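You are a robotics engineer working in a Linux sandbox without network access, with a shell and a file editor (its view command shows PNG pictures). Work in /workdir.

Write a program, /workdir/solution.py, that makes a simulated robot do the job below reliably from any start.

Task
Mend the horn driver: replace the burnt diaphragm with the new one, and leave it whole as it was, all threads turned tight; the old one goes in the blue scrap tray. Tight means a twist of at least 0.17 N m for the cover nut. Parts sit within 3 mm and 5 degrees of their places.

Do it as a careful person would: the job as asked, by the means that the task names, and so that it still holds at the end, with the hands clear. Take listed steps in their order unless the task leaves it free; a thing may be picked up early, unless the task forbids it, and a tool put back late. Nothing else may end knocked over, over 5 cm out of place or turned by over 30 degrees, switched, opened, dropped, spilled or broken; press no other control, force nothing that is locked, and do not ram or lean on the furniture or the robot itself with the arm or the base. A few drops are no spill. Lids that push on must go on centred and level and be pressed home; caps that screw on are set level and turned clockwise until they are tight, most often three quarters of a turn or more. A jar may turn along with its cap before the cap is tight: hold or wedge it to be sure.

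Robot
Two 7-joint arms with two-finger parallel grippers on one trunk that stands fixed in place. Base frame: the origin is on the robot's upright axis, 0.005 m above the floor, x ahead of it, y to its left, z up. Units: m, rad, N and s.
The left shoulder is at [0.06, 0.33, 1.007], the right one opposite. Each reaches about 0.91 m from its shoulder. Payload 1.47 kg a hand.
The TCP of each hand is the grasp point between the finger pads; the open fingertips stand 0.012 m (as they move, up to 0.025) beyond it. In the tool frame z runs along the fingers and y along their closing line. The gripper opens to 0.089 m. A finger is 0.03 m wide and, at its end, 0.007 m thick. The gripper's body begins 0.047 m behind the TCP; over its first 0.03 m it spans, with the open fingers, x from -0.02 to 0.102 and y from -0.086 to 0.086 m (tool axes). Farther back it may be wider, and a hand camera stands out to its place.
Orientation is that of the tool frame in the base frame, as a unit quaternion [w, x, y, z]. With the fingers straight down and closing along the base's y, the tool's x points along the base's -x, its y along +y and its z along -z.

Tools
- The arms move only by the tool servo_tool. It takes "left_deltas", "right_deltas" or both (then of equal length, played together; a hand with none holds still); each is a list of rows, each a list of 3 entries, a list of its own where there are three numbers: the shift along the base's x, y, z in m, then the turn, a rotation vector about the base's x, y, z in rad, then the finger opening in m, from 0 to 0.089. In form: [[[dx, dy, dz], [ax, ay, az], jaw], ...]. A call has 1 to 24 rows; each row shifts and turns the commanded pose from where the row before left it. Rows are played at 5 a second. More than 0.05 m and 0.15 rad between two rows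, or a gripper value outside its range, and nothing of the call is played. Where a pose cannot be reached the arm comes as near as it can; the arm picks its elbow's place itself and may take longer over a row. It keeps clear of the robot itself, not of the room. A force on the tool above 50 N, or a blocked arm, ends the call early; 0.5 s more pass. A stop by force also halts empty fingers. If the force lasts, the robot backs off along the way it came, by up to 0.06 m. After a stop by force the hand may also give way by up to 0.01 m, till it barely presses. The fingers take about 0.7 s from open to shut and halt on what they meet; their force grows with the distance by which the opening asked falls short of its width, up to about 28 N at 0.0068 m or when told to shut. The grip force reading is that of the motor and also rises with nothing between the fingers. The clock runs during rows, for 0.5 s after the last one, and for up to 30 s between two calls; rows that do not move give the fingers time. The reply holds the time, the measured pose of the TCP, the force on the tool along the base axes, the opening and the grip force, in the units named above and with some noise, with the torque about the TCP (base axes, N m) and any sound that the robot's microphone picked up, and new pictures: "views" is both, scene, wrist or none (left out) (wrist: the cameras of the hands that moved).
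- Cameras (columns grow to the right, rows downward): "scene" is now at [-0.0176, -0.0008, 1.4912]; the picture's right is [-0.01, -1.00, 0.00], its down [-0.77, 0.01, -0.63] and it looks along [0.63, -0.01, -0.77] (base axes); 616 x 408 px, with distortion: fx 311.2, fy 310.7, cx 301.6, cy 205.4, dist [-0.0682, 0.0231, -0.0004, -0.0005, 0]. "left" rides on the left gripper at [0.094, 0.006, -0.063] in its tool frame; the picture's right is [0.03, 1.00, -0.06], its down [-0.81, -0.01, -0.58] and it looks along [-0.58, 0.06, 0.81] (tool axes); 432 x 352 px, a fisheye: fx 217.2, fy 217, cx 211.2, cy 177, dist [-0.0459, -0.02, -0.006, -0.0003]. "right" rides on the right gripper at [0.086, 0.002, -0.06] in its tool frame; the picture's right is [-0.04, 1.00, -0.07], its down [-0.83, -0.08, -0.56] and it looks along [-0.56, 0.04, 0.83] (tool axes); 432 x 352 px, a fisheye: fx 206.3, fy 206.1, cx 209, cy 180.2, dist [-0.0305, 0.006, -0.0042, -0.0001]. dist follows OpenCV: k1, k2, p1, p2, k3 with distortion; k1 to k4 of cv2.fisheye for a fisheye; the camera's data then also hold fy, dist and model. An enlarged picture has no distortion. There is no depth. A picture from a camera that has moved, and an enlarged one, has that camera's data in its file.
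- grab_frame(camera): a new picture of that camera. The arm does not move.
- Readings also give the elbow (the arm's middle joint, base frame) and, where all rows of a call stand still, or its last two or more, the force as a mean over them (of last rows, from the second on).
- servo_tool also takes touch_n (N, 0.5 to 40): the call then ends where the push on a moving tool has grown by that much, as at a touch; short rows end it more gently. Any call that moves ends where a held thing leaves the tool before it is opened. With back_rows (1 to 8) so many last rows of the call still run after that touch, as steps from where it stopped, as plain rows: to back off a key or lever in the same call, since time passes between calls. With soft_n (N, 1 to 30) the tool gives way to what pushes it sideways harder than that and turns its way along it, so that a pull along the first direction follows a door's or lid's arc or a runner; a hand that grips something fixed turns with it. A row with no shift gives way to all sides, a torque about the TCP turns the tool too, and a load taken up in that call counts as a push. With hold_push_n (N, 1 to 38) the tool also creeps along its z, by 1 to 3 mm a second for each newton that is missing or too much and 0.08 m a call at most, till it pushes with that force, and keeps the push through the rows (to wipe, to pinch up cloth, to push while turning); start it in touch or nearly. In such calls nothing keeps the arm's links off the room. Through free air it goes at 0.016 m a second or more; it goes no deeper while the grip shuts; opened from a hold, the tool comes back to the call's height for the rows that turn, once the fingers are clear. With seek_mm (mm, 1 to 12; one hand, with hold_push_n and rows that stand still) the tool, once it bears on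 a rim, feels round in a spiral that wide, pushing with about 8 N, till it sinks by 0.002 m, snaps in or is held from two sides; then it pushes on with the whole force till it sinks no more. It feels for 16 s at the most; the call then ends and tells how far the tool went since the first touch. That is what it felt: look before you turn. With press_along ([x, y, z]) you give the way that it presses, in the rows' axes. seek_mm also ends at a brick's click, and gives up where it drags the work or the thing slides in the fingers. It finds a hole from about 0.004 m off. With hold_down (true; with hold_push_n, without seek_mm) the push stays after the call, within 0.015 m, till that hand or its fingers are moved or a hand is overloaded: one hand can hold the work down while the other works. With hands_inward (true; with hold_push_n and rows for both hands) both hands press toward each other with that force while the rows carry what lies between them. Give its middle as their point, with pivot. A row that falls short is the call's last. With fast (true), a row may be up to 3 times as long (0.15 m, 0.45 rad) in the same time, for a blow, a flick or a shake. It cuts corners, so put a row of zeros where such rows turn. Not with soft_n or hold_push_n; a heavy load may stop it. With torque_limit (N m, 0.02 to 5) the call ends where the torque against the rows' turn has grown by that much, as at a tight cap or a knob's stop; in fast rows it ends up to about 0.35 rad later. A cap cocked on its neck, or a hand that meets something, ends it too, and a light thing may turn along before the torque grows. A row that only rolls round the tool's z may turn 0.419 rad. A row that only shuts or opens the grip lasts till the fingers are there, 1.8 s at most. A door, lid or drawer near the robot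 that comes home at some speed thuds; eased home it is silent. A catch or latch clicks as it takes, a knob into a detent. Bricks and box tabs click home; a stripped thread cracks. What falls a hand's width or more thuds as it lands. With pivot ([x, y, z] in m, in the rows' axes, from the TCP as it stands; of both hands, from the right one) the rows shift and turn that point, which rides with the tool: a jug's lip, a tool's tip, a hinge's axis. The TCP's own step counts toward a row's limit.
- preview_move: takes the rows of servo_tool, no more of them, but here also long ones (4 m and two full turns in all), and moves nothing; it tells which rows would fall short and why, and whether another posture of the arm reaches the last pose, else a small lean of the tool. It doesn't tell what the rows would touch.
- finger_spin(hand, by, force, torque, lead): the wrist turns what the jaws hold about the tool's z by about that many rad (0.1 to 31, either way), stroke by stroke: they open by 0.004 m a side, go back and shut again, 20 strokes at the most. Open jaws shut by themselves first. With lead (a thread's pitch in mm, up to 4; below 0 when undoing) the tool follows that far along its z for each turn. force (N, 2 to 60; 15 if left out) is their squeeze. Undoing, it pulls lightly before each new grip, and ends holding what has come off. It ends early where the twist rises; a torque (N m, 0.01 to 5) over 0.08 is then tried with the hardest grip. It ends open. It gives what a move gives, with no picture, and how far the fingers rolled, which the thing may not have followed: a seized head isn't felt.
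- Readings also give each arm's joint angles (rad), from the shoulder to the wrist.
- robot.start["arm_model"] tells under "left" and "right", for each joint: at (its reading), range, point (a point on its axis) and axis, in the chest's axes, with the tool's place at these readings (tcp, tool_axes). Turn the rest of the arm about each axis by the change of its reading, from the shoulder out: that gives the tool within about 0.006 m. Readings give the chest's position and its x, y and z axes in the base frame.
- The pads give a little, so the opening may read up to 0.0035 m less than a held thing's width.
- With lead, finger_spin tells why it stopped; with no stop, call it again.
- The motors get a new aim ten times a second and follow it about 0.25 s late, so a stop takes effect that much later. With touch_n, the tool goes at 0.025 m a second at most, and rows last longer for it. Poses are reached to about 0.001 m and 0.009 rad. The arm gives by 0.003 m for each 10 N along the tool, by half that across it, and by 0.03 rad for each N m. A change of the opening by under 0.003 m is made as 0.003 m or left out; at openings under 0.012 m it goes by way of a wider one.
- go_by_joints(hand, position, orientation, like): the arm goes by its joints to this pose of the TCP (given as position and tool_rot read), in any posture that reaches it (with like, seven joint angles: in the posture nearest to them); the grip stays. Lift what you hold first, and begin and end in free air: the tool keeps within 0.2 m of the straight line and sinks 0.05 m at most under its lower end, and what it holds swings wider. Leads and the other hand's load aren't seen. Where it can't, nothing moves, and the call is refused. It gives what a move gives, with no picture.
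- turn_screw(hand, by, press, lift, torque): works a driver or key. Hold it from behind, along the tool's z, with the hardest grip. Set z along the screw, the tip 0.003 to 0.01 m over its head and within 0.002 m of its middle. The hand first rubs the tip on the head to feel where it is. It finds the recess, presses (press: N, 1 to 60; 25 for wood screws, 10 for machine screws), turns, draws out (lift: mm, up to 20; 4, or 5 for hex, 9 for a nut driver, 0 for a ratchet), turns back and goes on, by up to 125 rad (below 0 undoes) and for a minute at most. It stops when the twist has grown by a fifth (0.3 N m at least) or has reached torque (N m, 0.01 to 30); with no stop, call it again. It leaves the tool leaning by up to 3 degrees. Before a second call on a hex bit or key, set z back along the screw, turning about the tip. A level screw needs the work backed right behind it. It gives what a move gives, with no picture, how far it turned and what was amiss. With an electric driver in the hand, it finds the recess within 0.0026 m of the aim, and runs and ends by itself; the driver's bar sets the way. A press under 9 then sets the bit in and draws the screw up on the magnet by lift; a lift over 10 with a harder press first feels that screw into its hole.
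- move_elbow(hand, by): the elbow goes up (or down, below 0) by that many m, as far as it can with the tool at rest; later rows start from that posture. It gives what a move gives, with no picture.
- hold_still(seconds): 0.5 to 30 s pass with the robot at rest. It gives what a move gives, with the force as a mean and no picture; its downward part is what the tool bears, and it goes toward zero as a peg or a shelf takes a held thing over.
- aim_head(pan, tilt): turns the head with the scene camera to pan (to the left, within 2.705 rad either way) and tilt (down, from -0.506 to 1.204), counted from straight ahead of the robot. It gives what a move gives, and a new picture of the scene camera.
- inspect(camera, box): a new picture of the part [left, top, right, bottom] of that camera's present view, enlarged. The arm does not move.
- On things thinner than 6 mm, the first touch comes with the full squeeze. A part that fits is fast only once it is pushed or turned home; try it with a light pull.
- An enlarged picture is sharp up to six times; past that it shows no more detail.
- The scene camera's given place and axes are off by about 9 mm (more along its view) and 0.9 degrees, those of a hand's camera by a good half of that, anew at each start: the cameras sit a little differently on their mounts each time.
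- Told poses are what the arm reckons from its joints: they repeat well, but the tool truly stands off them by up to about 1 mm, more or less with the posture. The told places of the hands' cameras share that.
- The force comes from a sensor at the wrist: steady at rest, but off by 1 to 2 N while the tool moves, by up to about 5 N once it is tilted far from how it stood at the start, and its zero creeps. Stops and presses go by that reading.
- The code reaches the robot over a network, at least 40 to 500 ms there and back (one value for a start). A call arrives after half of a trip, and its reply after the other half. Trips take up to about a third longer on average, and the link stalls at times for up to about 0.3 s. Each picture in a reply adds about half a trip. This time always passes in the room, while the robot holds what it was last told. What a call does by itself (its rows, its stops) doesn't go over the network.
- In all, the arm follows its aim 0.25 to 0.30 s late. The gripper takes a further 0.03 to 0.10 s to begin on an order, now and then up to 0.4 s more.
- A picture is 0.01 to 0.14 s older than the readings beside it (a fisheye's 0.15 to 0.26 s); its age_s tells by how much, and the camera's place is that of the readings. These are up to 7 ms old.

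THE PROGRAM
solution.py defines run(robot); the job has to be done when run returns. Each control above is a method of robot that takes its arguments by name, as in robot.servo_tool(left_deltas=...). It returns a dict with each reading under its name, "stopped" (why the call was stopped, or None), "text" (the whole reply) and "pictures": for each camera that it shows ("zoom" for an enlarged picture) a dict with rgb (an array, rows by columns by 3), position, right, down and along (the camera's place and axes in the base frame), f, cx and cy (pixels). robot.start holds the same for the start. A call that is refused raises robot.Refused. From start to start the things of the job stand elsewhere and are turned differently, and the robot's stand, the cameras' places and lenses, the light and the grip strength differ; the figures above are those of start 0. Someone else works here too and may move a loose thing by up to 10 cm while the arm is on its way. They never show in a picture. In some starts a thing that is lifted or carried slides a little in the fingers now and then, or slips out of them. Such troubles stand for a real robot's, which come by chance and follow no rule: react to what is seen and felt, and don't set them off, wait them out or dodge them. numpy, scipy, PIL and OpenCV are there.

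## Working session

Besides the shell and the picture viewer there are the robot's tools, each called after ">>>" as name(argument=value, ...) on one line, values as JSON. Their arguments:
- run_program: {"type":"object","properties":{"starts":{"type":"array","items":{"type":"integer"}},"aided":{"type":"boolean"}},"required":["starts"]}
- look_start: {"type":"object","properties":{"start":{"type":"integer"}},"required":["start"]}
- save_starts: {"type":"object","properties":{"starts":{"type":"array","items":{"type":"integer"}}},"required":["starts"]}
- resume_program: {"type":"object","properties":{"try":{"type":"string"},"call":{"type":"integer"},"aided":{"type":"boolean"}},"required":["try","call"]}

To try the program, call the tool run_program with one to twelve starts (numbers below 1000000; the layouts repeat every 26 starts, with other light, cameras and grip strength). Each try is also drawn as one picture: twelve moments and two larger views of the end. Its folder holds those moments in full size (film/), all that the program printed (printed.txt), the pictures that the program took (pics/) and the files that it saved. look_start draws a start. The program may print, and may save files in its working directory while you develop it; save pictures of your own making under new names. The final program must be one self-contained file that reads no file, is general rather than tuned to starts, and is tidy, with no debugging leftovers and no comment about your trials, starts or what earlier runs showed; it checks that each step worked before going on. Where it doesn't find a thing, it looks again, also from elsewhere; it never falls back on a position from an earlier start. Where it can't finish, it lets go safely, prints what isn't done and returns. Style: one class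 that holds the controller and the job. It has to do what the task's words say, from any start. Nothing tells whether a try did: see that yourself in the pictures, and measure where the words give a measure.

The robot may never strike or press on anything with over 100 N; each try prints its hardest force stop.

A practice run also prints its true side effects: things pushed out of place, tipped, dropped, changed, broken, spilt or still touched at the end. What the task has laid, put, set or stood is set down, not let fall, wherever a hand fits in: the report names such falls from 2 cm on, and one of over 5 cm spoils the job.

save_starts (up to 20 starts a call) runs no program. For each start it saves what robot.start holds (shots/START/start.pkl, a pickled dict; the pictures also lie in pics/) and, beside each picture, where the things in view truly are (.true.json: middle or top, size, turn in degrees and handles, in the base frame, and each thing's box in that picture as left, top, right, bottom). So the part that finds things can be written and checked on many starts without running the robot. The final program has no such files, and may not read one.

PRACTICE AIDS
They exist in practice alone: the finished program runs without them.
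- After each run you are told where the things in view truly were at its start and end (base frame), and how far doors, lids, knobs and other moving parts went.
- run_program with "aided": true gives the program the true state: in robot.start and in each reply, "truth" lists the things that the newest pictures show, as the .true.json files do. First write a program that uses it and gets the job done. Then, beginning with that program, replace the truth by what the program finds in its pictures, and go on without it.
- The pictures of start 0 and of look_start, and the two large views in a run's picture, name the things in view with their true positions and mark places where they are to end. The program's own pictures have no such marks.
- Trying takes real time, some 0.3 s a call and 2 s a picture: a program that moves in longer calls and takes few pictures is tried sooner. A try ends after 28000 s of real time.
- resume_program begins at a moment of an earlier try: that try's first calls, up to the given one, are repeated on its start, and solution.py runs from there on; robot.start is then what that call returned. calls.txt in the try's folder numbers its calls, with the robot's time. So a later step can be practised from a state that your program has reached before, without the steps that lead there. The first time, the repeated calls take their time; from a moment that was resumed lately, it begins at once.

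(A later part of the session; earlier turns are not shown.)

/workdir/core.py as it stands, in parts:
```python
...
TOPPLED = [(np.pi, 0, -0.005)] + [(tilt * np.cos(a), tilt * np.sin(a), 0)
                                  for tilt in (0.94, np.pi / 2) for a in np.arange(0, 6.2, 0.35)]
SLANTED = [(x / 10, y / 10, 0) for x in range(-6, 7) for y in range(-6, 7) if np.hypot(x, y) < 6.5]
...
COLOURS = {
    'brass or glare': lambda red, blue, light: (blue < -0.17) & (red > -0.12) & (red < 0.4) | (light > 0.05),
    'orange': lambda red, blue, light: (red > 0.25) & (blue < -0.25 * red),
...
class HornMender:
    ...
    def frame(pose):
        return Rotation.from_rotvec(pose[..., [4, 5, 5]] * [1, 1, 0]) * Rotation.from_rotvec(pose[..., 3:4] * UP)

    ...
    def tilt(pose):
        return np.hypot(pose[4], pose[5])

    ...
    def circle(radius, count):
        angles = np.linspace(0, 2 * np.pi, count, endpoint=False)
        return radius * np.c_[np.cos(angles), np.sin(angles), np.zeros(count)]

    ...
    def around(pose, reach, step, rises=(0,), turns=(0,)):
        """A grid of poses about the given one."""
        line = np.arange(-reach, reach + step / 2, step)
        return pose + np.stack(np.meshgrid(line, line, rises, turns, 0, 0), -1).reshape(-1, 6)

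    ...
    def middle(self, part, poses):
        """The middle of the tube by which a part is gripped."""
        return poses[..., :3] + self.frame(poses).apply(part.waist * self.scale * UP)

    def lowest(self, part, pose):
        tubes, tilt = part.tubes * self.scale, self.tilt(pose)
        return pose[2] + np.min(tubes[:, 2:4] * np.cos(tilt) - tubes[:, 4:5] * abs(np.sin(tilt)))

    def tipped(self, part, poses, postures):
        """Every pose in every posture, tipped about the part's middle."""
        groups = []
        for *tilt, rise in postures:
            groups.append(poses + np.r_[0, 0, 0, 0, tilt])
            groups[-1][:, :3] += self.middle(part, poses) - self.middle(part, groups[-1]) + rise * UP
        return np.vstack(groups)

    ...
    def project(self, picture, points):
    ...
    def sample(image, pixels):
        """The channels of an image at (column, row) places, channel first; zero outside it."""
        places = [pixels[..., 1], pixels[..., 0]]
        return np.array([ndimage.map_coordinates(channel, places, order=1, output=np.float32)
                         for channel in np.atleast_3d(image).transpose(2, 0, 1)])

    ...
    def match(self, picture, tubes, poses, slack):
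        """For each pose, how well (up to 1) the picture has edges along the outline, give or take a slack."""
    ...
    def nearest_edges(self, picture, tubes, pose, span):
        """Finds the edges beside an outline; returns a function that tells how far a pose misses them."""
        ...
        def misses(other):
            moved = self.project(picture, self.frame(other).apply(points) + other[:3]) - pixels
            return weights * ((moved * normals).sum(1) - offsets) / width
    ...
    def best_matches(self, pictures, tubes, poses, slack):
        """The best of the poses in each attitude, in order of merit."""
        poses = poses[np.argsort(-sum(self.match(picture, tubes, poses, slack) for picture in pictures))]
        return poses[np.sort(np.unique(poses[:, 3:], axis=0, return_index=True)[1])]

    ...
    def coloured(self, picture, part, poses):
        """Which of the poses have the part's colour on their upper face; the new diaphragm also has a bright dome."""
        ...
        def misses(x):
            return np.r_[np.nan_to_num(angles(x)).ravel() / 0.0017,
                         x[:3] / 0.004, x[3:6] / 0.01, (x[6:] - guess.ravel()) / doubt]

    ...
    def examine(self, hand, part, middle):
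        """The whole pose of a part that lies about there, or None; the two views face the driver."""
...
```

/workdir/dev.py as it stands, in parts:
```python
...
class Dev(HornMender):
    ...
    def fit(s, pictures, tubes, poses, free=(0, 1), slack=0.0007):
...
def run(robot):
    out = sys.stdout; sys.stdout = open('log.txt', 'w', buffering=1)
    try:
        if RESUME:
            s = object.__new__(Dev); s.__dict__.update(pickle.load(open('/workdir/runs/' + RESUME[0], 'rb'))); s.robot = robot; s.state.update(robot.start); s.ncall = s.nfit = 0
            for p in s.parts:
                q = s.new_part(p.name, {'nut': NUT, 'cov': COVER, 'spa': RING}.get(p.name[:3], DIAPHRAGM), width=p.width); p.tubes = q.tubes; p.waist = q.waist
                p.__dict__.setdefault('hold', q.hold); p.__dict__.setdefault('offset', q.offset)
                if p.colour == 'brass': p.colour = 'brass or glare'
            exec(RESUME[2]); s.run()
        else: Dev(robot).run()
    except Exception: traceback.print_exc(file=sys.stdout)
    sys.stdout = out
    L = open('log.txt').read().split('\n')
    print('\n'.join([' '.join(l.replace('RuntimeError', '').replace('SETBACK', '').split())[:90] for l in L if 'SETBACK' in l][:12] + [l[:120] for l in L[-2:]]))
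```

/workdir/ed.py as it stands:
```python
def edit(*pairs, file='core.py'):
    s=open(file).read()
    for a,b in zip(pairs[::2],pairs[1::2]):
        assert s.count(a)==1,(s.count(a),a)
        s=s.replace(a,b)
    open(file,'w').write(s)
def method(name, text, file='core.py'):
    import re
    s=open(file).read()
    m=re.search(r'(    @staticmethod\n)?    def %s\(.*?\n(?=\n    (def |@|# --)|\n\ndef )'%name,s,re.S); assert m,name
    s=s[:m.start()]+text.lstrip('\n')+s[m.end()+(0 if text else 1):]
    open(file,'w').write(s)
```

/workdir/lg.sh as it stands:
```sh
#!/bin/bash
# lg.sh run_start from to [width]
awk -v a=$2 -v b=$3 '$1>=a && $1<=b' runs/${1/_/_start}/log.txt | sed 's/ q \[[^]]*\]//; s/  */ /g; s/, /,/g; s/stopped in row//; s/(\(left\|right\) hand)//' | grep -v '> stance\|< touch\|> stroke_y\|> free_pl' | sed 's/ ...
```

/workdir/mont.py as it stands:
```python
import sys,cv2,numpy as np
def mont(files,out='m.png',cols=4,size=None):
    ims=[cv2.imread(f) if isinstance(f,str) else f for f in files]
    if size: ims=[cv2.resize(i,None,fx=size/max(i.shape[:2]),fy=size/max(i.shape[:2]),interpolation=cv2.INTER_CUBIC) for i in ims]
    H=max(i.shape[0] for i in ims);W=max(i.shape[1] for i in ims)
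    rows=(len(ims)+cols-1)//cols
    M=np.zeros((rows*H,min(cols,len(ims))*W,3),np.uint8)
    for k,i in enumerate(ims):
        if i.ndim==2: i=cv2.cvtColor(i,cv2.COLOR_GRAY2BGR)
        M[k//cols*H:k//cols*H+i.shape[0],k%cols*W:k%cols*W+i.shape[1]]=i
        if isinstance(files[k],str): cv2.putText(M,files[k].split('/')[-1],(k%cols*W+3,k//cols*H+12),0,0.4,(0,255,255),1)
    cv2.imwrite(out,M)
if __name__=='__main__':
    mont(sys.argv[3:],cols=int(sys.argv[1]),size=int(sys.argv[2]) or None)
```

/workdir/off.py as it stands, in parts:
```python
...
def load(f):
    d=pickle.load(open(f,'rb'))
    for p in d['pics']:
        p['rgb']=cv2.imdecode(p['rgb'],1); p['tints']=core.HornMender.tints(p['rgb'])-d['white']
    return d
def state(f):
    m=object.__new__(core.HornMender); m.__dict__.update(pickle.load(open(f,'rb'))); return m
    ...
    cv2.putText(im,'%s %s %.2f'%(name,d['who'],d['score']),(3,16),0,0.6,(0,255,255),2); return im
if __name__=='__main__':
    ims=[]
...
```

```bash
cd /workdir; ./lg.sh 027_33 250 335 160 | grep -v "> examine\|< examine" | awk '($1<276) || /fit#|SETB|stance/'
```

```text
 250 541.9 fit#64 check_driver magnet (0,1,3) [ 0.6738 0.1786 0.7519 -0.8612 0. 0. ] score 0.73 err [ 0.8 0.6 -0.1] tilt 0
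 250 541.9 > pick left nut 1
 250 541.9 < stance ((0.0020700216883710893),(-1.1370235592025466),0.0)
 251 544.6 . l 6 {} [0.6162,0.0751,0.8919] F [-0.1,0.3,-0.1] w 0.0328 0.0 
 252 549.3 . l 5 {'touch_n': 6} [0.6157,0.0747,0.8011] F [-0.3,0.1,0.1] w 0.0328 0.2 
 253 549.3 fit#65 sight nut 1 (0,1) [0.6157 0.0751 0.7519 0.6994 0. 0. ] score 0.78 err [-0.3 0.1 -0.1] tilt 0
 254 550.9 . l 3 {} [0.6156,0.0756,0.8017] F [-0.1,0.0,0.0] w 0.0328 0.0 
 255 553.6 . l 10 {'touch_n': 6} [0.6158,0.0753,0.7797] F [-0.2,0.0,0.1] w 0.0328 0.1 
 256 555.1 . l 3 {} [0.6158,0.0752,0.7799] F [-0.1,0.1,0.3] w 0.0207 26.8 
 257 556.8 . l 1 {'touch_n': 14} [0.616,0.0752,0.8051] F [-0.5,0.0,-0.4] w 0.0207 27.7 
 257 556.8 > lower_onto_seat left nut 1 0.0113 0.0078
 257 556.8 < stroke_yaws ((-2.7864846520061226),(2.2135153479938774))
 258 558.2 . l 3 {} [0.6162,0.0761,0.892] F [-0.3,0.1,-0.1] w 0.0 22.3  3 : the held thing left the tool; the comman
 258 558.2 SETBACK lower_onto_seat RuntimeError('the nut 1 slipped out of the fingers')
 258 558.2 > make_safe
 259 559.3 . l 2 {} [0.6162,0.076,0.892] F [-0.2,0.0,-0.2] w 0.0101 0.1 
 260 560.8 . l 4 {} [0.6161,0.0758,0.9219] F [0.0,0.2,-0.3] w 0.0101 0.0 
 260 560.8 > search nut 1
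 261 563.1 . l 8 {} [0.6344,0.0673,0.9922] F [-0.3,0.1,-0.1] w 0.0885 0.2 
 262 563.1 fit#66 search nut 1 (0,1) [0.5706 0.0853 0.7519 0.6994 0. 0. ] score 0.77 err [ 1.6 0.3 -0.1] tilt 180
 263 568.1 . l 8 {} [0.5786,0.0666,0.9022] F [-0.2,0.2,0.0] w 0.0885 0.0 
 265 572.2 . l 16 {} [0.5509,0.0808,0.902] F [-0.2,0.1,-0.1] w 0.0885 0.1 
 266 572.2 fit#67 examine nut 1 (0,1,2,4,5) [ 0.5684 0.0852 0.7683 0.6994 3.1458 -0.3623] score 0.61 err [-0.6 0.2 16.3] tilt 180
 266 572.2 < stance ((0.10885875776534397),(-0.9000632143833995),(1.0))
 266 572.2 < stance ((0.11489048650680582),(-0.11466505098595126),(1.0))
 266 572.2 > pick left nut 1
 266 572.2 < stance ((0.10885875776534397),(-0.9000632143833995),(1.0))
 267 581.6 . l 20 {} [0.5617,0.0941,0.8917] F [-0.5,-0.7,0.7] w 0.0335 0.0 
 268 586.3 . l 5 {'touch_n': 6} [0.5618,0.0939,0.8015] F [-0.5,-0.6,0.6] w 0.0335 0.0 
 269 587.6 . l 3 {} [0.5618,0.094,0.8015] F [-0.5,-0.6,0.7] w 0.0335 0.0 
 270 590.3 . l 10 {'touch_n': 6} [0.5613,0.0939,0.7811] F [-0.3,-0.8,0.8] w 0.0335 0.0 
 271 592.0 . l 3 {} [0.5613,0.0939,0.78] F [-0.2,-0.6,0.7] w 0.0207 26.8 
 272 593.7 . l 1 {'touch_n': 14} [0.5617,0.0937,0.8051] F [-0.4,-0.6,0.3] w 0.0207 27.2 
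 272 593.7 > put_down left 
 272 593.7 < free_place [0.63 0.025 0.7519]
 272 593.7 < stance ((0.10900598303274636),(-1.4236619899816978),(-0.35))
 273 595.2 . l 3 {} [0.5615,0.0943,0.8925] F [-0.3,-0.7,0.7] w 0.0 21.7  3 : the held thing left the tool; the comman
 273 595.2 NOTE ['heard: thud']
 273 595.2 SETBACK put_down RuntimeError('the nut 1 slipped out of the fingers')
 273 595.2 > make_safe
 274 596.5 . l 2 {} [0.5617,0.0944,0.8924] F [-0.3,-0.6,0.4] w 0.0101 0.0 
 274 596.5 NOTE ['heard: thud,thud,thud,thud']
 275 598.2 . l 4 {} [0.5617,0.0943,0.9222] F [-0.3,-0.7,0.6] w 0.0101 0.0 
 275 598.2 NOTE ['heard: thud,thud']
 275 598.2 > search nut 1
 277 601.1 fit#68 search nut 1 (0,1) [ 0.4158 0.1063 0.7561 -5.5838 0.1598 0.9263] score 0.26 err [-190.2 -177.7 4.1] tilt 0
 281 607.8 fit#69 search nut 1 (0,1) [ 0.6532 0.1651 0.8223 -5.5838 -0.724 0.5995] score 0.43 err [ 47.2 -118.9 70.3] tilt 0
 286 620.3 fit#70 examine nut 1 (0,1,2,4,5) [ 0.6627 0.1768 0.8067 -5.5838 -0.0895 0.9115] score 0.19 err [ 56.7 -107.2 54.7] tilt 0
 288 632.6 fit#71 search nut 1 (0,1) [ 0.6614 0.1774 0.8284 -5.5838 -0.28 1.5456] score 0.34 err [ 55.4 -106.6 76.4] tilt 0
 292 645.2 fit#72 examine nut 1 (0,1,2,4,5) [ 0.6508 0.1653 0.8084 -5.5838 -0.3472 0.8668] score 0.24 err [ 44.8 -118.7 56.4] tilt 0
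 296 655.4 fit#73 search nut 1 (0,1) [ 0.9292 0.1174 0.7561 -5.5838 -0.152 -0.9276] score 0.61 err [ 169.2 -182.6 4.1] tilt 0
 301 667.6 fit#74 examine nut 1 (0,1,2,4,5) [ 0.9094 0.1433 0.7603 -5.5838 0.8893 0.3092] score 0.21 err [ 149.4 -156.7 8.3] tilt 0
 301 667.6 fit#75 search nut 1 (0,1) [ 0.9289 0.1414 0.7561 -5.5838 0.4814 -0.8074] score 0.52 err [ 168.9 -158.6 4.1] tilt 0
 305 682.0 fit#76 examine nut 1 (0,1,2,4,5) [ 0.9385 0.1522 0.7498 -5.5838 1.1907 -0.9615] score 0.18 err [ 178.5 -147.8 -2.2] tilt 0
 309 690.7 fit#77 search nut 1 (0,1) [ 0.653 0.1658 0.8223 -5.5838 -0.724 0.5995] score 0.44 err [ 47. -118.2 70.3] tilt 0
 314 703.0 fit#78 examine nut 1 (0,1,2,4,5) [ 0.6739 0.1791 0.8212 -5.5838 0.022 0.0012] score 0.41 err [ 67.9 -104.9 69.2] tilt 0
 314 703.0 < stance ((0.006332255906503048),(-2.757784814045824),(0.0))
 314 703.0 < stance ((0.1341461415286436),(0.786808588426819),(0.4))
 314 703.0 < stance ((0.006332255906503048),(-2.757784814045824),(0.0))
 319 716.7 SETBACK pick RuntimeError(" 7 : the force on the tool changed by as much as was asked; the commanded pose now lies on the row's line,as far along as 
 323 724.7 fit#79 search nut 1 (0,1) [ 0.6594 0.1808 0.8284 -5.5838 0.267 1.5479] score 0.58 err [ 53.4 -103.2 76.4] tilt 0
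 327 733.7 fit#80 examine nut 1 (0,1,2,4,5) [ 0.6739 0.179 0.8211 -5.5838 0.0281 0.0036] score 0.44 err [ 67.9 -105. 69.1] tilt 0
 327 733.7 < stance ((0.006255338435187711),(-2.742762430129874),(0.0))
 327 733.7 < stance ((0.13414617042680357),(0.7868085884268187),(0.4))
 327 733.7 < stance ((0.006255338435187711),(-2.742762430129874),(0.0))
 331 745.1 SETBACK pick RuntimeError(" 7 : the force on the tool changed by as much as was asked; the commanded pose now lies on the row's line,as far along as 
 335 753.1 fit#81 search nut 1 (0,1) [ 0.6594 0.1816 0.8284 -5.5838 0.267 1.5479] score 0.56 err [ 53.4 -102.4 76.4] tilt 0
```

```bash
cd /workdir; ./lg.sh 027_34 200 215 150 | grep -E "fit#|SETB|NOTE"; ./lg.sh 027_34 420 680 130 | grep -E "fit#|SETB|NOTE|> pick|free_pl|stance" | grep -v "search" | awk '!(/stance/ && prev ~ /fit#|stance/) {print} {prev=$0}' | sed 's/ -\?[0-9]\.[0-9]\{4\}\([0-9]\{6,\}\)//g'
```

```text
 206 554.4 fit#45 sight burnt diaphragm (0,1) [0.5855 0.1344 0.7609 0.2081 0. 0. ] score 0.32 err [ 0.5 0.4 -0.1] tilt 0
 206 554.4 SETBACK put_down RuntimeError('the burnt diaphragm is not where it was')
 211 562.3 fit#46 search burnt diaphragm (0,1) [0.5858 0.1349 0.7609 0.2081 0. 0. ] score 0.73 err [ 0.8 0.9 -0.1] tilt 0
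 215 570.8 fit#47 examine burnt diaphragm (0,1,2,4,5) [ 0.5856 0.1347 0.7612 0.2081 0.0273 -0.0078] score 0.55 err [0.6 0.7 0.2] tilt 0
 420 1013.1 fit#82 sight nut 2 (0,1) [0.6 0.2006 0.7609 0.9881 0. 0. ] score 0.80 err [ 1. -0.4 -0.1] tilt 0
 425 1024.2 SETBACK lower_onto_seat RuntimeError('the nut 2 slipped out of the fingers')
 433 1045.1 fit#84 examine nut 2 (0,1,2,4,5) [ 0.637 0.2277 0.7778 0.9881 3.0966 -0.3989] score 0.62 err [ 1. -0.3 16.8] tilt 180
 433 1045.1 > pick left nut 2
 433 1045.1 < stance ((0.10981060783750458),(-1.1752983969421829),(1.0))
 439 1068.6 < free_place [0.7 0.29 0.7609]
 439 1068.6 < stance ((0.2600375354393698),(-2.4842953359379303),(-0.35))
 446 1086.8 fit#85 sight nut 2 (0,1) [0.696 0.2877 0.7609 0.7405 0. 0. ] score 0.30 err [-8. -4.3 3.9] tilt 90
 446 1086.8 SETBACK put_down RuntimeError('the nut 2 is not where it was')
 455 1110.5 fit#87 examine nut 2 (0,1,2,4,5) [0.7877 0.3926 0.7821 0.7405 0.1382 0.9496] score 0.31 err [ 83.7 100.6 25.1] tilt 90
 459 1125.5 fit#89 examine nut 2 (0,1,2,4,5) [ 0.7113 0.288 0.7657 0.7405 -0.7572 -0.6315] score 0.32 err [ 7.3 -4. 8.7] tilt 90
 468 1148.0 fit#91 examine nut 2 (0,1,2,4,5) [ 0.7111 0.2882 0.7652 0.7405 -0.7651 -0.6185] score 0.31 err [ 7.1 -3.8 8.2] tilt 90
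 474 1168.8 fit#94 examine nut 2 (0,1,2,4,5) [ 0.6858 0.1317 0.8318 0.7405 -0.0014 -0.0171] score 0.36 err [-30.2 -42.3 3.8] tilt 
 474 1168.8 > pick left nut 2
 474 1168.8 < stance ((0.006260522267274323),(-2.808946379822822),(0.0))
 478 1182.8 SETBACK pick RuntimeError(" 7 : the force on the tool changed by as much as was asked; the commanded pose now lies on 
 486 1204.6 fit#96 examine nut 2 (0,1,2,4,5) [ 0.6552 0.1233 0.8179 0.7405 -0.2488 1.5344] score 0.25 err [50.2 58.3 56.9] tilt 0
 490 1220.3 fit#98 examine nut 2 (0,1,2,4,5) [0.7007 0.3 0.7654 0.7405 0.7269 0.585 ] score 0.34 err [-3.3 8. 8.4] tilt 90
 499 1244.3 fit#100 examine nut 2 (0,1,2,4,5) [ 0.7114 0.2882 0.7653 0.7405 -0.7392 -0.6726] score 0.34 err [ 7.4 -3.8 8.3] tilt 9
 509 1271.9 fit#103 examine nut 2 (0,1,2,4,5) [ 0.686 0.1315 0.8312 0.7405 -0.0139 -0.0178] score 0.40 err [-30. -42.5 3.2] tilt 0
 509 1271.9 > pick left nut 2
 509 1271.9 < stance ((0.006260989363291054),(-2.8090599865037897),(0.0))
 513 1285.4 SETBACK pick RuntimeError(" 7 : the force on the tool changed by as much as was asked; the commanded pose now lies on 
 521 1307.5 fit#105 examine nut 2 (0,1,2,4,5) [ 0.656 0.1229 0.8178 0.7405 -0.3209 1.4886] score 0.24 err [51. 57.9 56.8] tilt 0
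 525 1322.8 fit#107 examine nut 2 (0,1,2,4,5) [0.7007 0.3002 0.7656 0.7405 0.7173 0.5913] score 0.32 err [-3.3 8.2 8.6] tilt 90
 534 1346.6 fit#109 examine nut 2 (0,1,2,4,5) [ 0.711 0.2882 0.7652 0.7405 -0.7457 -0.6497] score 0.34 err [ 7. -3.8 8.2] tilt 90
 538 1359.9 fit#111 examine nut 2 (0,1,2,4,5) [0.6763 0.1466 0.8183 0.7405 0.1771 0.9384] score 0.24 err [-39.7 -27.4 -9.7] tilt 0
 544 1377.4 fit#113 examine nut 2 (0,1,2,4,5) [ 0.6861 0.132 0.8313 0.7405 0.0004 -0.0249] score 0.37 err [-29.9 -42. 3.3] tilt 0
 544 1377.4 > pick left nut 2
 544 1377.4 < stance ((0.006263786326712602),(-2.8091549395440945),(0.0))
 549 1392.5 SETBACK pick RuntimeError(" 7 : the force on the tool changed by as much as was asked; the commanded pose now lies on 
 557 1414.3 fit#115 examine nut 2 (0,1,2,4,5) [ 0.6558 0.1235 0.8174 0.7405 -0.2492 1.4806] score 0.29 err [50.8 58.5 56.4] tilt 0
 561 1429.8 fit#117 examine nut 2 (0,1,2,4,5) [0.701 0.3002 0.7653 0.7405 0.7401 0.5705] score 0.33 err [-3. 8.2 8.3] tilt 90
 575 1469.5 fit#120 examine nut 2 (0,1,2,4,5) [ 0.711 0.2881 0.7656 0.7405 -0.7619 -0.6539] score 0.33 err [ 7. -3.9 8.6] tilt 90
 575 1469.5 > pick left nut 2
 575 1469.5 < stance ((0.03824340809243127),(-0.5997134174167599),(0.95))
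 585 1499.3 < free_place [0.7 0.29 0.7609]
 585 1499.3 < stance ((0.013856286837135849),(-2.1705097442116563),(0.0))
 592 1517.5 fit#121 sight nut 2 (0,1) [0.6973 0.2842 0.7609 5.5679 0. 0. ] score 0.34 err [-5.7 -4.8 3.9] tilt 90
 592 1517.5 SETBACK put_down RuntimeError('the nut 2 is not where it was')
 601 1540.6 fit#123 examine nut 2 (0,1,2,4,5) [0.7877 0.3927 0.7824 5.5679 0.1037 0.942 ] score 0.32 err [ 84.7 103.7 25.4] tilt 9
 605 1556.3 fit#125 examine nut 2 (0,1,2,4,5) [0.6968 0.2937 0.7714 5.5679 0.8492 1.3242] score 0.58 err [-6.2 4.7 14.4] tilt 90
 605 1556.3 > pick left nut 2
 605 1556.3 < stance ((0.07843822769448662),(1.7859703450236888),(0.5))
 611 1578.1 < free_place [0.7 0.29 0.7609]
 611 1578.1 < stance ((0.12306831438217138),(-2.4028198597627033),(-0.35))
 619 1601.2 fit#126 sight nut 2 (0,1) [ 0.6845 0.2915 0.7609 -5.3874 0. 0. ] score 0.28 err [-11.5 -5.5 5.9] tilt 54
 619 1601.2 SETBACK put_down RuntimeError('the nut 2 is not where it was')
 628 1624.6 fit#128 examine nut 2 (0,1,2,4,5) [ 0.7879 0.3926 0.7829 -5.3874 0.1017 0.9576] score 0.33 err [91.9 95.6 27.9] tilt 5
 632 1640.4 fit#130 examine nut 2 (0,1,2,4,5) [ 0.6984 0.2908 0.767 -5.3874 -0.9226 -0.2015] score 0.65 err [ 2.4 -6.2 12. ] tilt 
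 632 1640.4 > pick left nut 2
 632 1640.4 < stance ((0.042435798234775904),(1.5239865395165213),(0.4))
 638 1662.0 < free_place [0.7 0.29 0.7609]
 638 1662.0 < stance ((0.3079163578224833),(0.21498960052077404),(1.0))
 645 1680.1 fit#131 sight nut 2 (0,1) [0.7 0.2921 0.7609 5.8032 0. 0. ] score 0.79 err [ 1. -0.9 -0.1] tilt 0
 652 1698.5 fit#133 examine nut 2 (0,1,2,4,5) [0.6999 0.2927 0.762 5.8032 0.0021 0.0097] score 0.81 err [ 0.9 -0.3 1. ] tilt 0
 654 1705.2 fit#134 check_driver magnet (0,1,3) [0.6857 0.1316 0.7609 0.9929 0. 0. ] score 0.79 err [-0.3 1.6 -0.1] tilt 0
 654 1705.2 > pick left nut 2
 654 1705.2 < stance ((0.02228643652005307),(-2.2959552967111843),0.0)
 658 1718.5 fit#135 sight nut 2 (0,1) [0.6997 0.2935 0.7609 5.8032 0. 0. ] score 0.75 err [ 0.7 0.5 -0.1] tilt 0
 667 1741.1 fit#136 sight_held nut 2 (0,1,2,4,5) [0.6325 0.1352 0.8475 3.9799 0.0184 0.0117] score 0.66 err [ 0.5 -0.8 0.5] tilt 1
 667 1741.1 fit#137 sight_held nut 2 (0,1) [0.6328 0.1348 0.8474 3.9799 0. 0. ] score 0.63 err [ 0.8 -1.2 0.4] tilt 1
```

```bash
cd /workdir; python3 off.py 5 280 027_34:45,84,87,89,94,125 027_33:67,78
```

```text
(no output)
```

View /workdir/m.png

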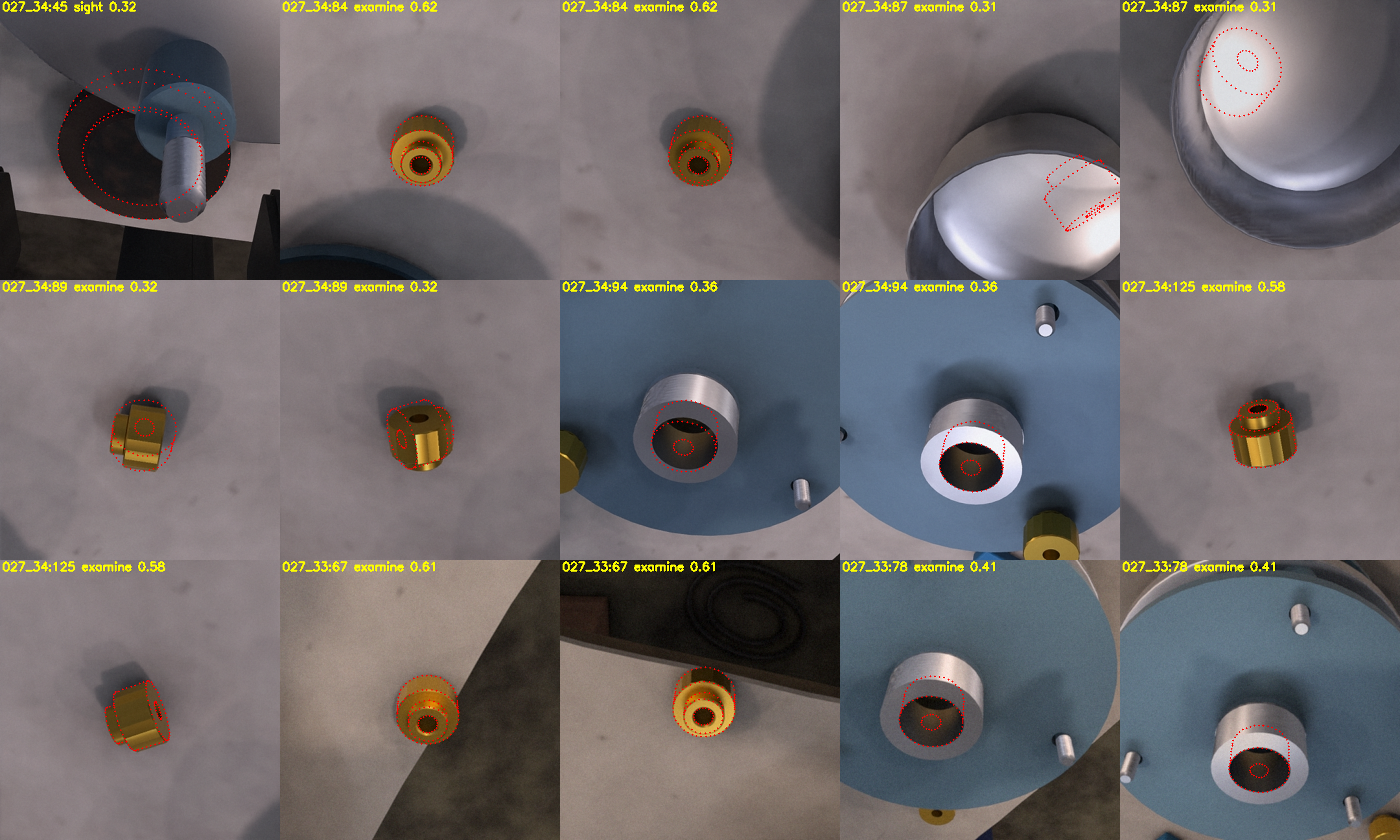

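```bash
cd /workdir; cat > t2.py <<'EOF'
from off import *
import time
d=load('runs/027_start34/f089.pkl'); m=state(sorted(glob.glob('runs/027_start34/s04*.pkl'))[0]); part=m.nuts[1]; part.lost=True
T=min([t for t in d['truth'] if t['name']=='cover nut'],key=lambda t:np.linalg.norm(d['pose'][:2]-t['centre'][:2])); print(T, m.bench)
pics=d['pics']; level=np.r_[T['centre'][:2],m.bench,0.7405,0,0]
P=m.tipped(part,m.around(level,0.008,0.001,(-0.002,0,0.002)),core.LEVEL+core.TOPPLED)
for sl in (0.001,0.0005):
    B=m.best_matches(pics,part.tubes,P,sl)[:5]
    for b in B: print(sl,b,[m.match(p,part.tubes,b[None],sl).round(2) for p in pics],[m.coloured(p,part,b[None]) for p in pics])
print(m.fit(pics,part.tubes,P,(0,1,2,4,5),0.001), d['guess'])
EOF
python3 t2.py; ./lg.sh 027_34 450 459 | grep fit#
```

```text
{'name': 'cover nut', 'centre': [0.704, 0.292, 0.771], 'size': [0.021, 0.021, 0.017], 'yaw': 129.0, 'tilt': 90, 'foot_top_z': [0.757, 0.785]} 0.7608576398410104
0.001 [ 0.6969  0.2887  0.7714  0.7405 -0.793   1.3559] [array([0.3]), array([0.46])] [array([ True]), array([ True])]
0.001 [ 0.7003  0.2859  0.7714  0.7405 -1.2099  1.0018] [array([0.29]), array([0.42])] [array([ True]), array([ True])]
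0.001 [0.7015 0.3005 0.7672 0.7405 0.719  0.6056] [array([0.26]), array([0.42])] [array([ True]), array([ True])]
0.001 [0.706  0.293  0.7609 0.7405 0.     0.    ] [array([0.24]), array([0.41])] [array([ True]), array([ True])]
0.001 [ 0.7105  0.2886  0.7652  0.7405 -0.7138 -0.6116] [array([0.35]), array([0.3])] [array([ True]), array([ True])]
0.0005 [ 0.7105  0.2886  0.7652  0.7405 -0.7138 -0.6116] [array([0.3]), array([0.27])] [array([ True]), array([ True])]
0.0005 [ 0.6969  0.2887  0.7714  0.7405 -0.793   1.3559] [array([0.24]), array([0.33])] [array([ True]), array([ True])]
0.0005 [0.7005 0.2995 0.7652 0.7405 0.719  0.6056] [array([0.18]), array([0.37])] [array([ True]), array([ True])]
0.0005 [0.705  0.295  0.7589 0.7405 0.     0.    ] [array([0.31]), array([0.23])] [array([ True]), array([ True])]
0.0005 [ 0.7003  0.2869  0.7734  0.7405 -1.2099  1.0018] [array([0.22]), array([0.3])] [array([ True]), array([ True])]
(array([ 0.7113,  0.288 ,  0.7657,  0.7405, -0.7569, -0.6319]), np.float64(0.3200600642985274)) [ 0.7122  0.2966  0.777   0.7405  0.0936 -0.0005]
 451 1097.7 fit#86 search nut 2 (0,1) [0.7689 0.3729 0.7769 0.7405 3.1416 0. ] score 0.63 err [64.9 80.9 19.9] tilt 90
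 455 1110.5 fit#87 examine nut 2 (0,1,2,4,5) [0.7877 0.3926 0.7821 0.7405 0.1382 0.9496] score 0.31 err [ 83.7 100.6 25.1] tilt 90
 455 1110.5 fit#88 search nut 2 (0,1) [0.7024 0.3017 0.7652 0.7405 0.883 0.3223] score 0.59 err [-1.6 9.7 8.2] tilt 90
 459 1125.5 fit#89 examine nut 2 (0,1,2,4,5) [ 0.7113 0.288 0.7657 0.7405 -0.7572 -0.6315] score 0.32 err [ 7.3 -4. 8.7] tilt 90
```

```bash
cd /workdir; cat > p15.py <<'EOF'
from ed import *
method('fit','''
    def refine(self, pictures, tubes, pose, free):
        """Draws the free entries of a pose onto the nearest edges; returns the pose and its match."""
        basis = np.eye(6)[list(free)] * [1, 1, 1, 30, 30, 30] * 0.001
        for span in (0.002, 0.0012, 0.0008, 0.0006):
            edges = [self.nearest_edges(picture, tubes, pose, span) for picture in pictures]
            change = least_squares(lambda x: np.hstack([0.01 * x] + [misses(pose + x @ basis) for misses in edges]),
                                   np.zeros(len(basis)), loss='cauchy', f_scale=0.2).x
            pose = pose + change @ basis
        return pose, np.mean([self.match(picture, tubes, pose[None], 0.0005) for picture in pictures])

    def fit(self, pictures, tubes, poses, free=(0, 1), slack=0.0007):
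        """The pose that matches best, starting from the given ones, and its match."""
        poses = self.best_matches(pictures, tubes, poses, slack)[:20]
        ray = np.r_[sum(picture['position'] - poses[0, :3] for picture in pictures), 0, 0, 0]
        rises = np.arange(-0.012, 0.013, 0.002) if 2 in free else [0]
        poses = np.vstack([self.around(pose + rise * ray / ray[2], 0.003, 0.0006) for pose in poses for rise in rises])
        poses = self.best_matches(pictures, tubes, poses, 0.0004)[:6]
        return max((self.refine(pictures, tubes, pose, free) for pose in poses), key=lambda found: found[1])
''')
edit("np.arange(0, 6.2, 0.35)","np.radians(np.arange(0, 360, 12))",
"""    'brass or glare': lambda""","""    'brass': lambda red, blue, light: (blue < -0.25) & (red > -0.12) & (red < 0.4),
    'brass or glare': lambda""")
EOF
python3 p15.py; cat > t3.py <<'EOF'
from off import *
from multiprocessing import Pool
import time,os
def one(f):
    d=pickle.load(open(f,'rb'))
    if d['who']!='examine' or not d['part'].startswith('nut'): return []
    d=load(f); S=sorted(glob.glob(os.path.dirname(f)+'/s0*.pkl')); m=state([s for s in S if int(s[-8:-4])<=d['call']][-1])
    part=m.nuts[int(d['part'][-1])-1]; part.lost=True; part.tubes=np.array(core.NUT); part.colour='brass or glare'
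    T=min([t for t in d['truth'] if t['name']=='cover nut'],key=lambda t:np.linalg.norm(d['pose'][:2]-t['centre'][:2]))
    pics=iter(d['pics']); m.travel=lambda *a,**k:None; m.zoom=lambda *a:next(pics); sc=[]
    fit=m.fit; m.fit=lambda *a,**k:(sc.append(fit(*a,**k)),sc[-1])[1]
    t=time.time(); pose=m.examine(m.main,part,m.middle(part,d['pose'])); t=time.time()-t
    if not sc: return ['%s gated'%f[5:]]
    q=sc[-1][0]; c=q[:3]+m.frame(q).apply([0,0,0.008])
    ring=m.middle(part,q)+m.circle(0.006,16); col=[np.median(m.sample(p['tints'],m.project(p,ring)),1).round(2) for p in d['pics']]
    return ['%s %s sc %.2f e %.0f tilt %.0f/%s low %.0f t %.0f %s %s'%(f[5:],pose is not None,sc[-1][1],1000*np.linalg.norm(c-T['centre']),np.degrees(m.tilt(q)),T['tilt'],1000*(m.lowest(part,q)-m.bench),t,*col)]
if __name__=='__main__':
    F=sorted(f for r in sys.argv[1:] for f in glob.glob('runs/%s/f[0-9]*.pkl'%r.replace('_','_start')))
    print('\n'.join(sum(Pool(2).map(one,F,1),[])))
EOF
python3 t3.py 025_1 027_29 027_33 027_34
```

```text
025_start1/f002.pkl False sc 0.31 e 60 tilt 51/0 low 36 t 8 [-0.12  0.13 -0.15] [-0.15  0.16 -0.68]
025_start1/f004.pkl True sc 0.52 e 1 tilt 93/90 low 0 t 5 [ 0.14 -0.8  -0.26] [ 0.12 -0.74 -0.72]
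025_start1/f007.pkl True sc 0.72 e 1 tilt 54/54 low 1 t 5 [ 0.21 -0.84 -0.95] [ 0.14 -0.78 -0.57]
025_start1/f010.pkl True sc 0.80 e 1 tilt 1/0 low 1 t 5 [ 0.13 -0.79 -0.79] [ 0.03 -0.6   0.28]
027_start29/f077.pkl True sc 0.62 e 1 tilt 90/90 low -0 t 4 [ 0.19 -0.77 -0.7 ] [ 0.17 -0.76 -0.71]
027_start29/f080.pkl True sc 0.81 e 2 tilt 1/0 low 1 t 5 [ 0.19 -0.82 -0.42] [ 0.21 -0.84 -0.77]
027_start33/f067.pkl True sc 0.61 e 1 tilt 181/180 low 0 t 4 [ 0.34 -1.26 -0.64] [ 0.31 -1.06 -0.53]
027_start33/f070.pkl False sc 0.27 e 128 tilt 49/0 low 40 t 7 [-0.01  0.1  -0.33] [-0.01  0.07 -0.58]
027_start33/f072.pkl False sc 0.24 e 135 tilt 50/0 low 51 t 5 [-0.16  0.11 -0.47] [ 0.11 -0.17 -1.35]
027_start33/f074.pkl False sc 0.23 e 208 tilt 54/0 low 19 t 5 [ 0.06 -0.03 -0.85] [ 0.21 -0.24 -0.99]
027_start33/f076.pkl False sc 0.22 e 213 tilt 53/0 low -5 t 3 [ 1.02 -0.05 -1.12] [ 0.16 -0.09 -0.81]
027_start33/f078.pkl False sc 0.29 e 132 tilt 49/0 low 48 t 7 [ 0.    0.07 -0.34] [-0.01  0.05 -0.25]
027_start33/f080.pkl False sc 0.27 e 144 tilt 2/0 low 73 t 7 [ 0.12 -0.16 -1.41] [ 0.11 -0.14 -1.23]
027_start33/f082.pkl False sc 0.25 e 139 tilt 52/0 low 50 t 6 [-0.16  0.1  -0.43] [ 0.12 -0.18 -1.3 ]
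027_start33/f085.pkl False sc 0.29 e 122 tilt 52/0 low 33 t 6 [-0.14  0.16 -0.85] [0.04 0.01 0.16]
027_start33/f087.pkl False sc 0.27 e 138 tilt 54/0 low 53 t 7 [ 0.03  0.03 -0.08] [ 0.03  0.03 -0.06]
027_start33/f089.pkl True sc 0.40 e 143 tilt 1/0 low 69 t 7 [ 0.11 -0.18 -1.16] [ 0.13 -0.16 -1.22]
027_start33/f091.pkl False sc 0.24 e 225 tilt 54/0 low -1 t 5 [ 0.07 -0.05 -0.95] [ 0.11 -0.07 -0.99]
027_start33/f093.pkl False sc 0.22 e 219 tilt 90/0 low 21 t 5 [ 0.08 -0.06 -1.4 ] [ 0.16 -0.2  -0.84]
027_start33/f099.pkl False sc 0.22 e 223 tilt 54/0 low 3 t 8 [ 0.08 -0.04 -0.92] [ 0.12 -0.08 -0.88]
027_start33/f101.pkl False sc 0.22 e 220 tilt 53/0 low 25 t 7 [ 0.18 -0.24 -1.38] [ 0.12 -0.09 -0.98]
027_start33/f103.pkl False sc 0.30 e 129 tilt 52/0 low 40 t 7 [-0.    0.08 -0.36] [ 0.    0.07 -0.59]
027_start33/f106.pkl True sc 0.42 e 143 tilt 1/0 low 69 t 7 [ 0.14 -0.27 -1.15] [ 0.03 -0.03 -1.18]
027_start33/f108.pkl False sc 0.24 e 135 tilt 86/0 low 50 t 7 [-0.15  0.11 -0.45] [ 0.08 -0.14 -1.36]
027_start33/f112.pkl True sc 0.42 e 143 tilt 1/0 low 69 t 7 [ 0.14 -0.25 -1.12] [ 0.03 -0.05 -1.24]
027_start33/f114.pkl True sc 0.42 e 143 tilt 1/0 low 69 t 8 [ 0.11 -0.22 -1.24] [ 0.11 -0.14 -1.16]
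027_start34/f084.pkl True sc 0.62 e 1 tilt 179/180 low 1 t 6 [ 0.17 -0.95 -0.48] [ 0.17 -1.06 -0.86]
027_start34/f087.pkl True sc 0.39 e 143 tilt 4/90 low 31 t 8 [-0.07 -0.01  0.19] [-0.14  0.01  0.2 ]
027_start34/f089.pkl True sc 0.62 e 1 tilt 91/90 low 1 t 6 [ 0.1  -0.84 -0.91] [ 0.13 -0.87 -1.03]
027_start34/f091.pkl True sc 0.61 e 2 tilt 91/90 low 1 t 5 [ 0.1  -0.83 -0.87] [ 0.13 -0.85 -1.  ]
027_start34/f094.pkl True sc 0.36 e 52 tilt 1/0 low 71 t 8 [ 0.01 -0.24 -1.32] [-0.01 -0.15 -1.3 ]
027_start34/f096.pkl False sc 0.25 e 127 tilt 52/0 low 71 t 6 [-0.02 -0.21 -1.43] [-0.04 -0.17 -1.3 ]
027_start34/f098.pkl True sc 0.67 e 0 tilt 91/90 low -0 t 6 [ 0.1  -0.84 -0.95] [ 0.13 -0.86 -1.05]
027_start34/f100.pkl True sc 0.59 e 1 tilt 90/90 low 1 t 6 [ 0.1  -0.83 -0.87] [ 0.12 -0.87 -0.92]
027_start34/f103.pkl True sc 0.40 e 52 tilt 1/0 low 70 t 8 [ 0.02 -0.24 -1.32] [-0.02 -0.15 -1.35]
027_start34/f105.pkl False sc 0.23 e 80 tilt 89/0 low 31 t 6 [-0.24  0.11 -0.38] [ 0.02 -0.25 -1.17]
027_start34/f107.pkl True sc 0.63 e 1 tilt 91/90 low 1 t 7 [ 0.09 -0.85 -0.88] [ 0.13 -0.87 -0.96]
027_start34/f109.pkl True sc 0.60 e 1 tilt 91/90 low 1 t 6 [ 0.09 -0.84 -0.9 ] [ 0.13 -0.87 -0.98]
027_start34/f111.pkl False sc 0.30 e 44 tilt 49/0 low 55 t 7 [-0.16  0.12 -0.7 ] [-0.01 -0.19 -1.37]
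027_start34/f113.pkl True sc 0.37 e 52 tilt 2/0 low 70 t 9 [ 0.03 -0.25 -1.38] [-0.02 -0.15 -1.33]
027_start34/f115.pkl False sc 0.22 e 87 tilt 54/0 low 34 t 6 [-0.24  0.11 -0.39] [-0.03 -0.16 -1.22]
027_start34/f117.pkl True sc 0.67 e 1 tilt 91/90 low 0 t 6 [ 0.1  -0.84 -0.95] [ 0.13 -0.87 -0.95]
027_start34/f120.pkl True sc 0.62 e 1 tilt 90/90 low 1 t 6 [ 0.09 -0.84 -0.88] [ 0.13 -0.86 -0.97]
027_start34/f123.pkl True sc 0.40 e 146 tilt 1/90 low 28 t 10 [-0.08 -0.01  0.15] [-0.12 -0.    0.28]
027_start34/f125.pkl True sc 0.58 e 1 tilt 90/90 low 0 t 6 [ 0.13 -0.93 -0.54] [ 0.1  -0.82 -0.92]
027_start34/f128.pkl True sc 0.40 e 144 tilt 2/54 low 32 t 9 [-0.1  -0.    0.19] [-0.14  0.    0.21]
027_start34/f130.pkl True sc 0.65 e 1 tilt 54/54 low 1 t 7 [ 0.1  -0.82 -0.87] [ 0.14 -0.9  -0.91]
027_start34/f133.pkl True sc 0.82 e 1 tilt 1/0 low 1 t 6 [ 0.11 -0.89 -0.34] [ 0.16 -0.94 -0.68]
```

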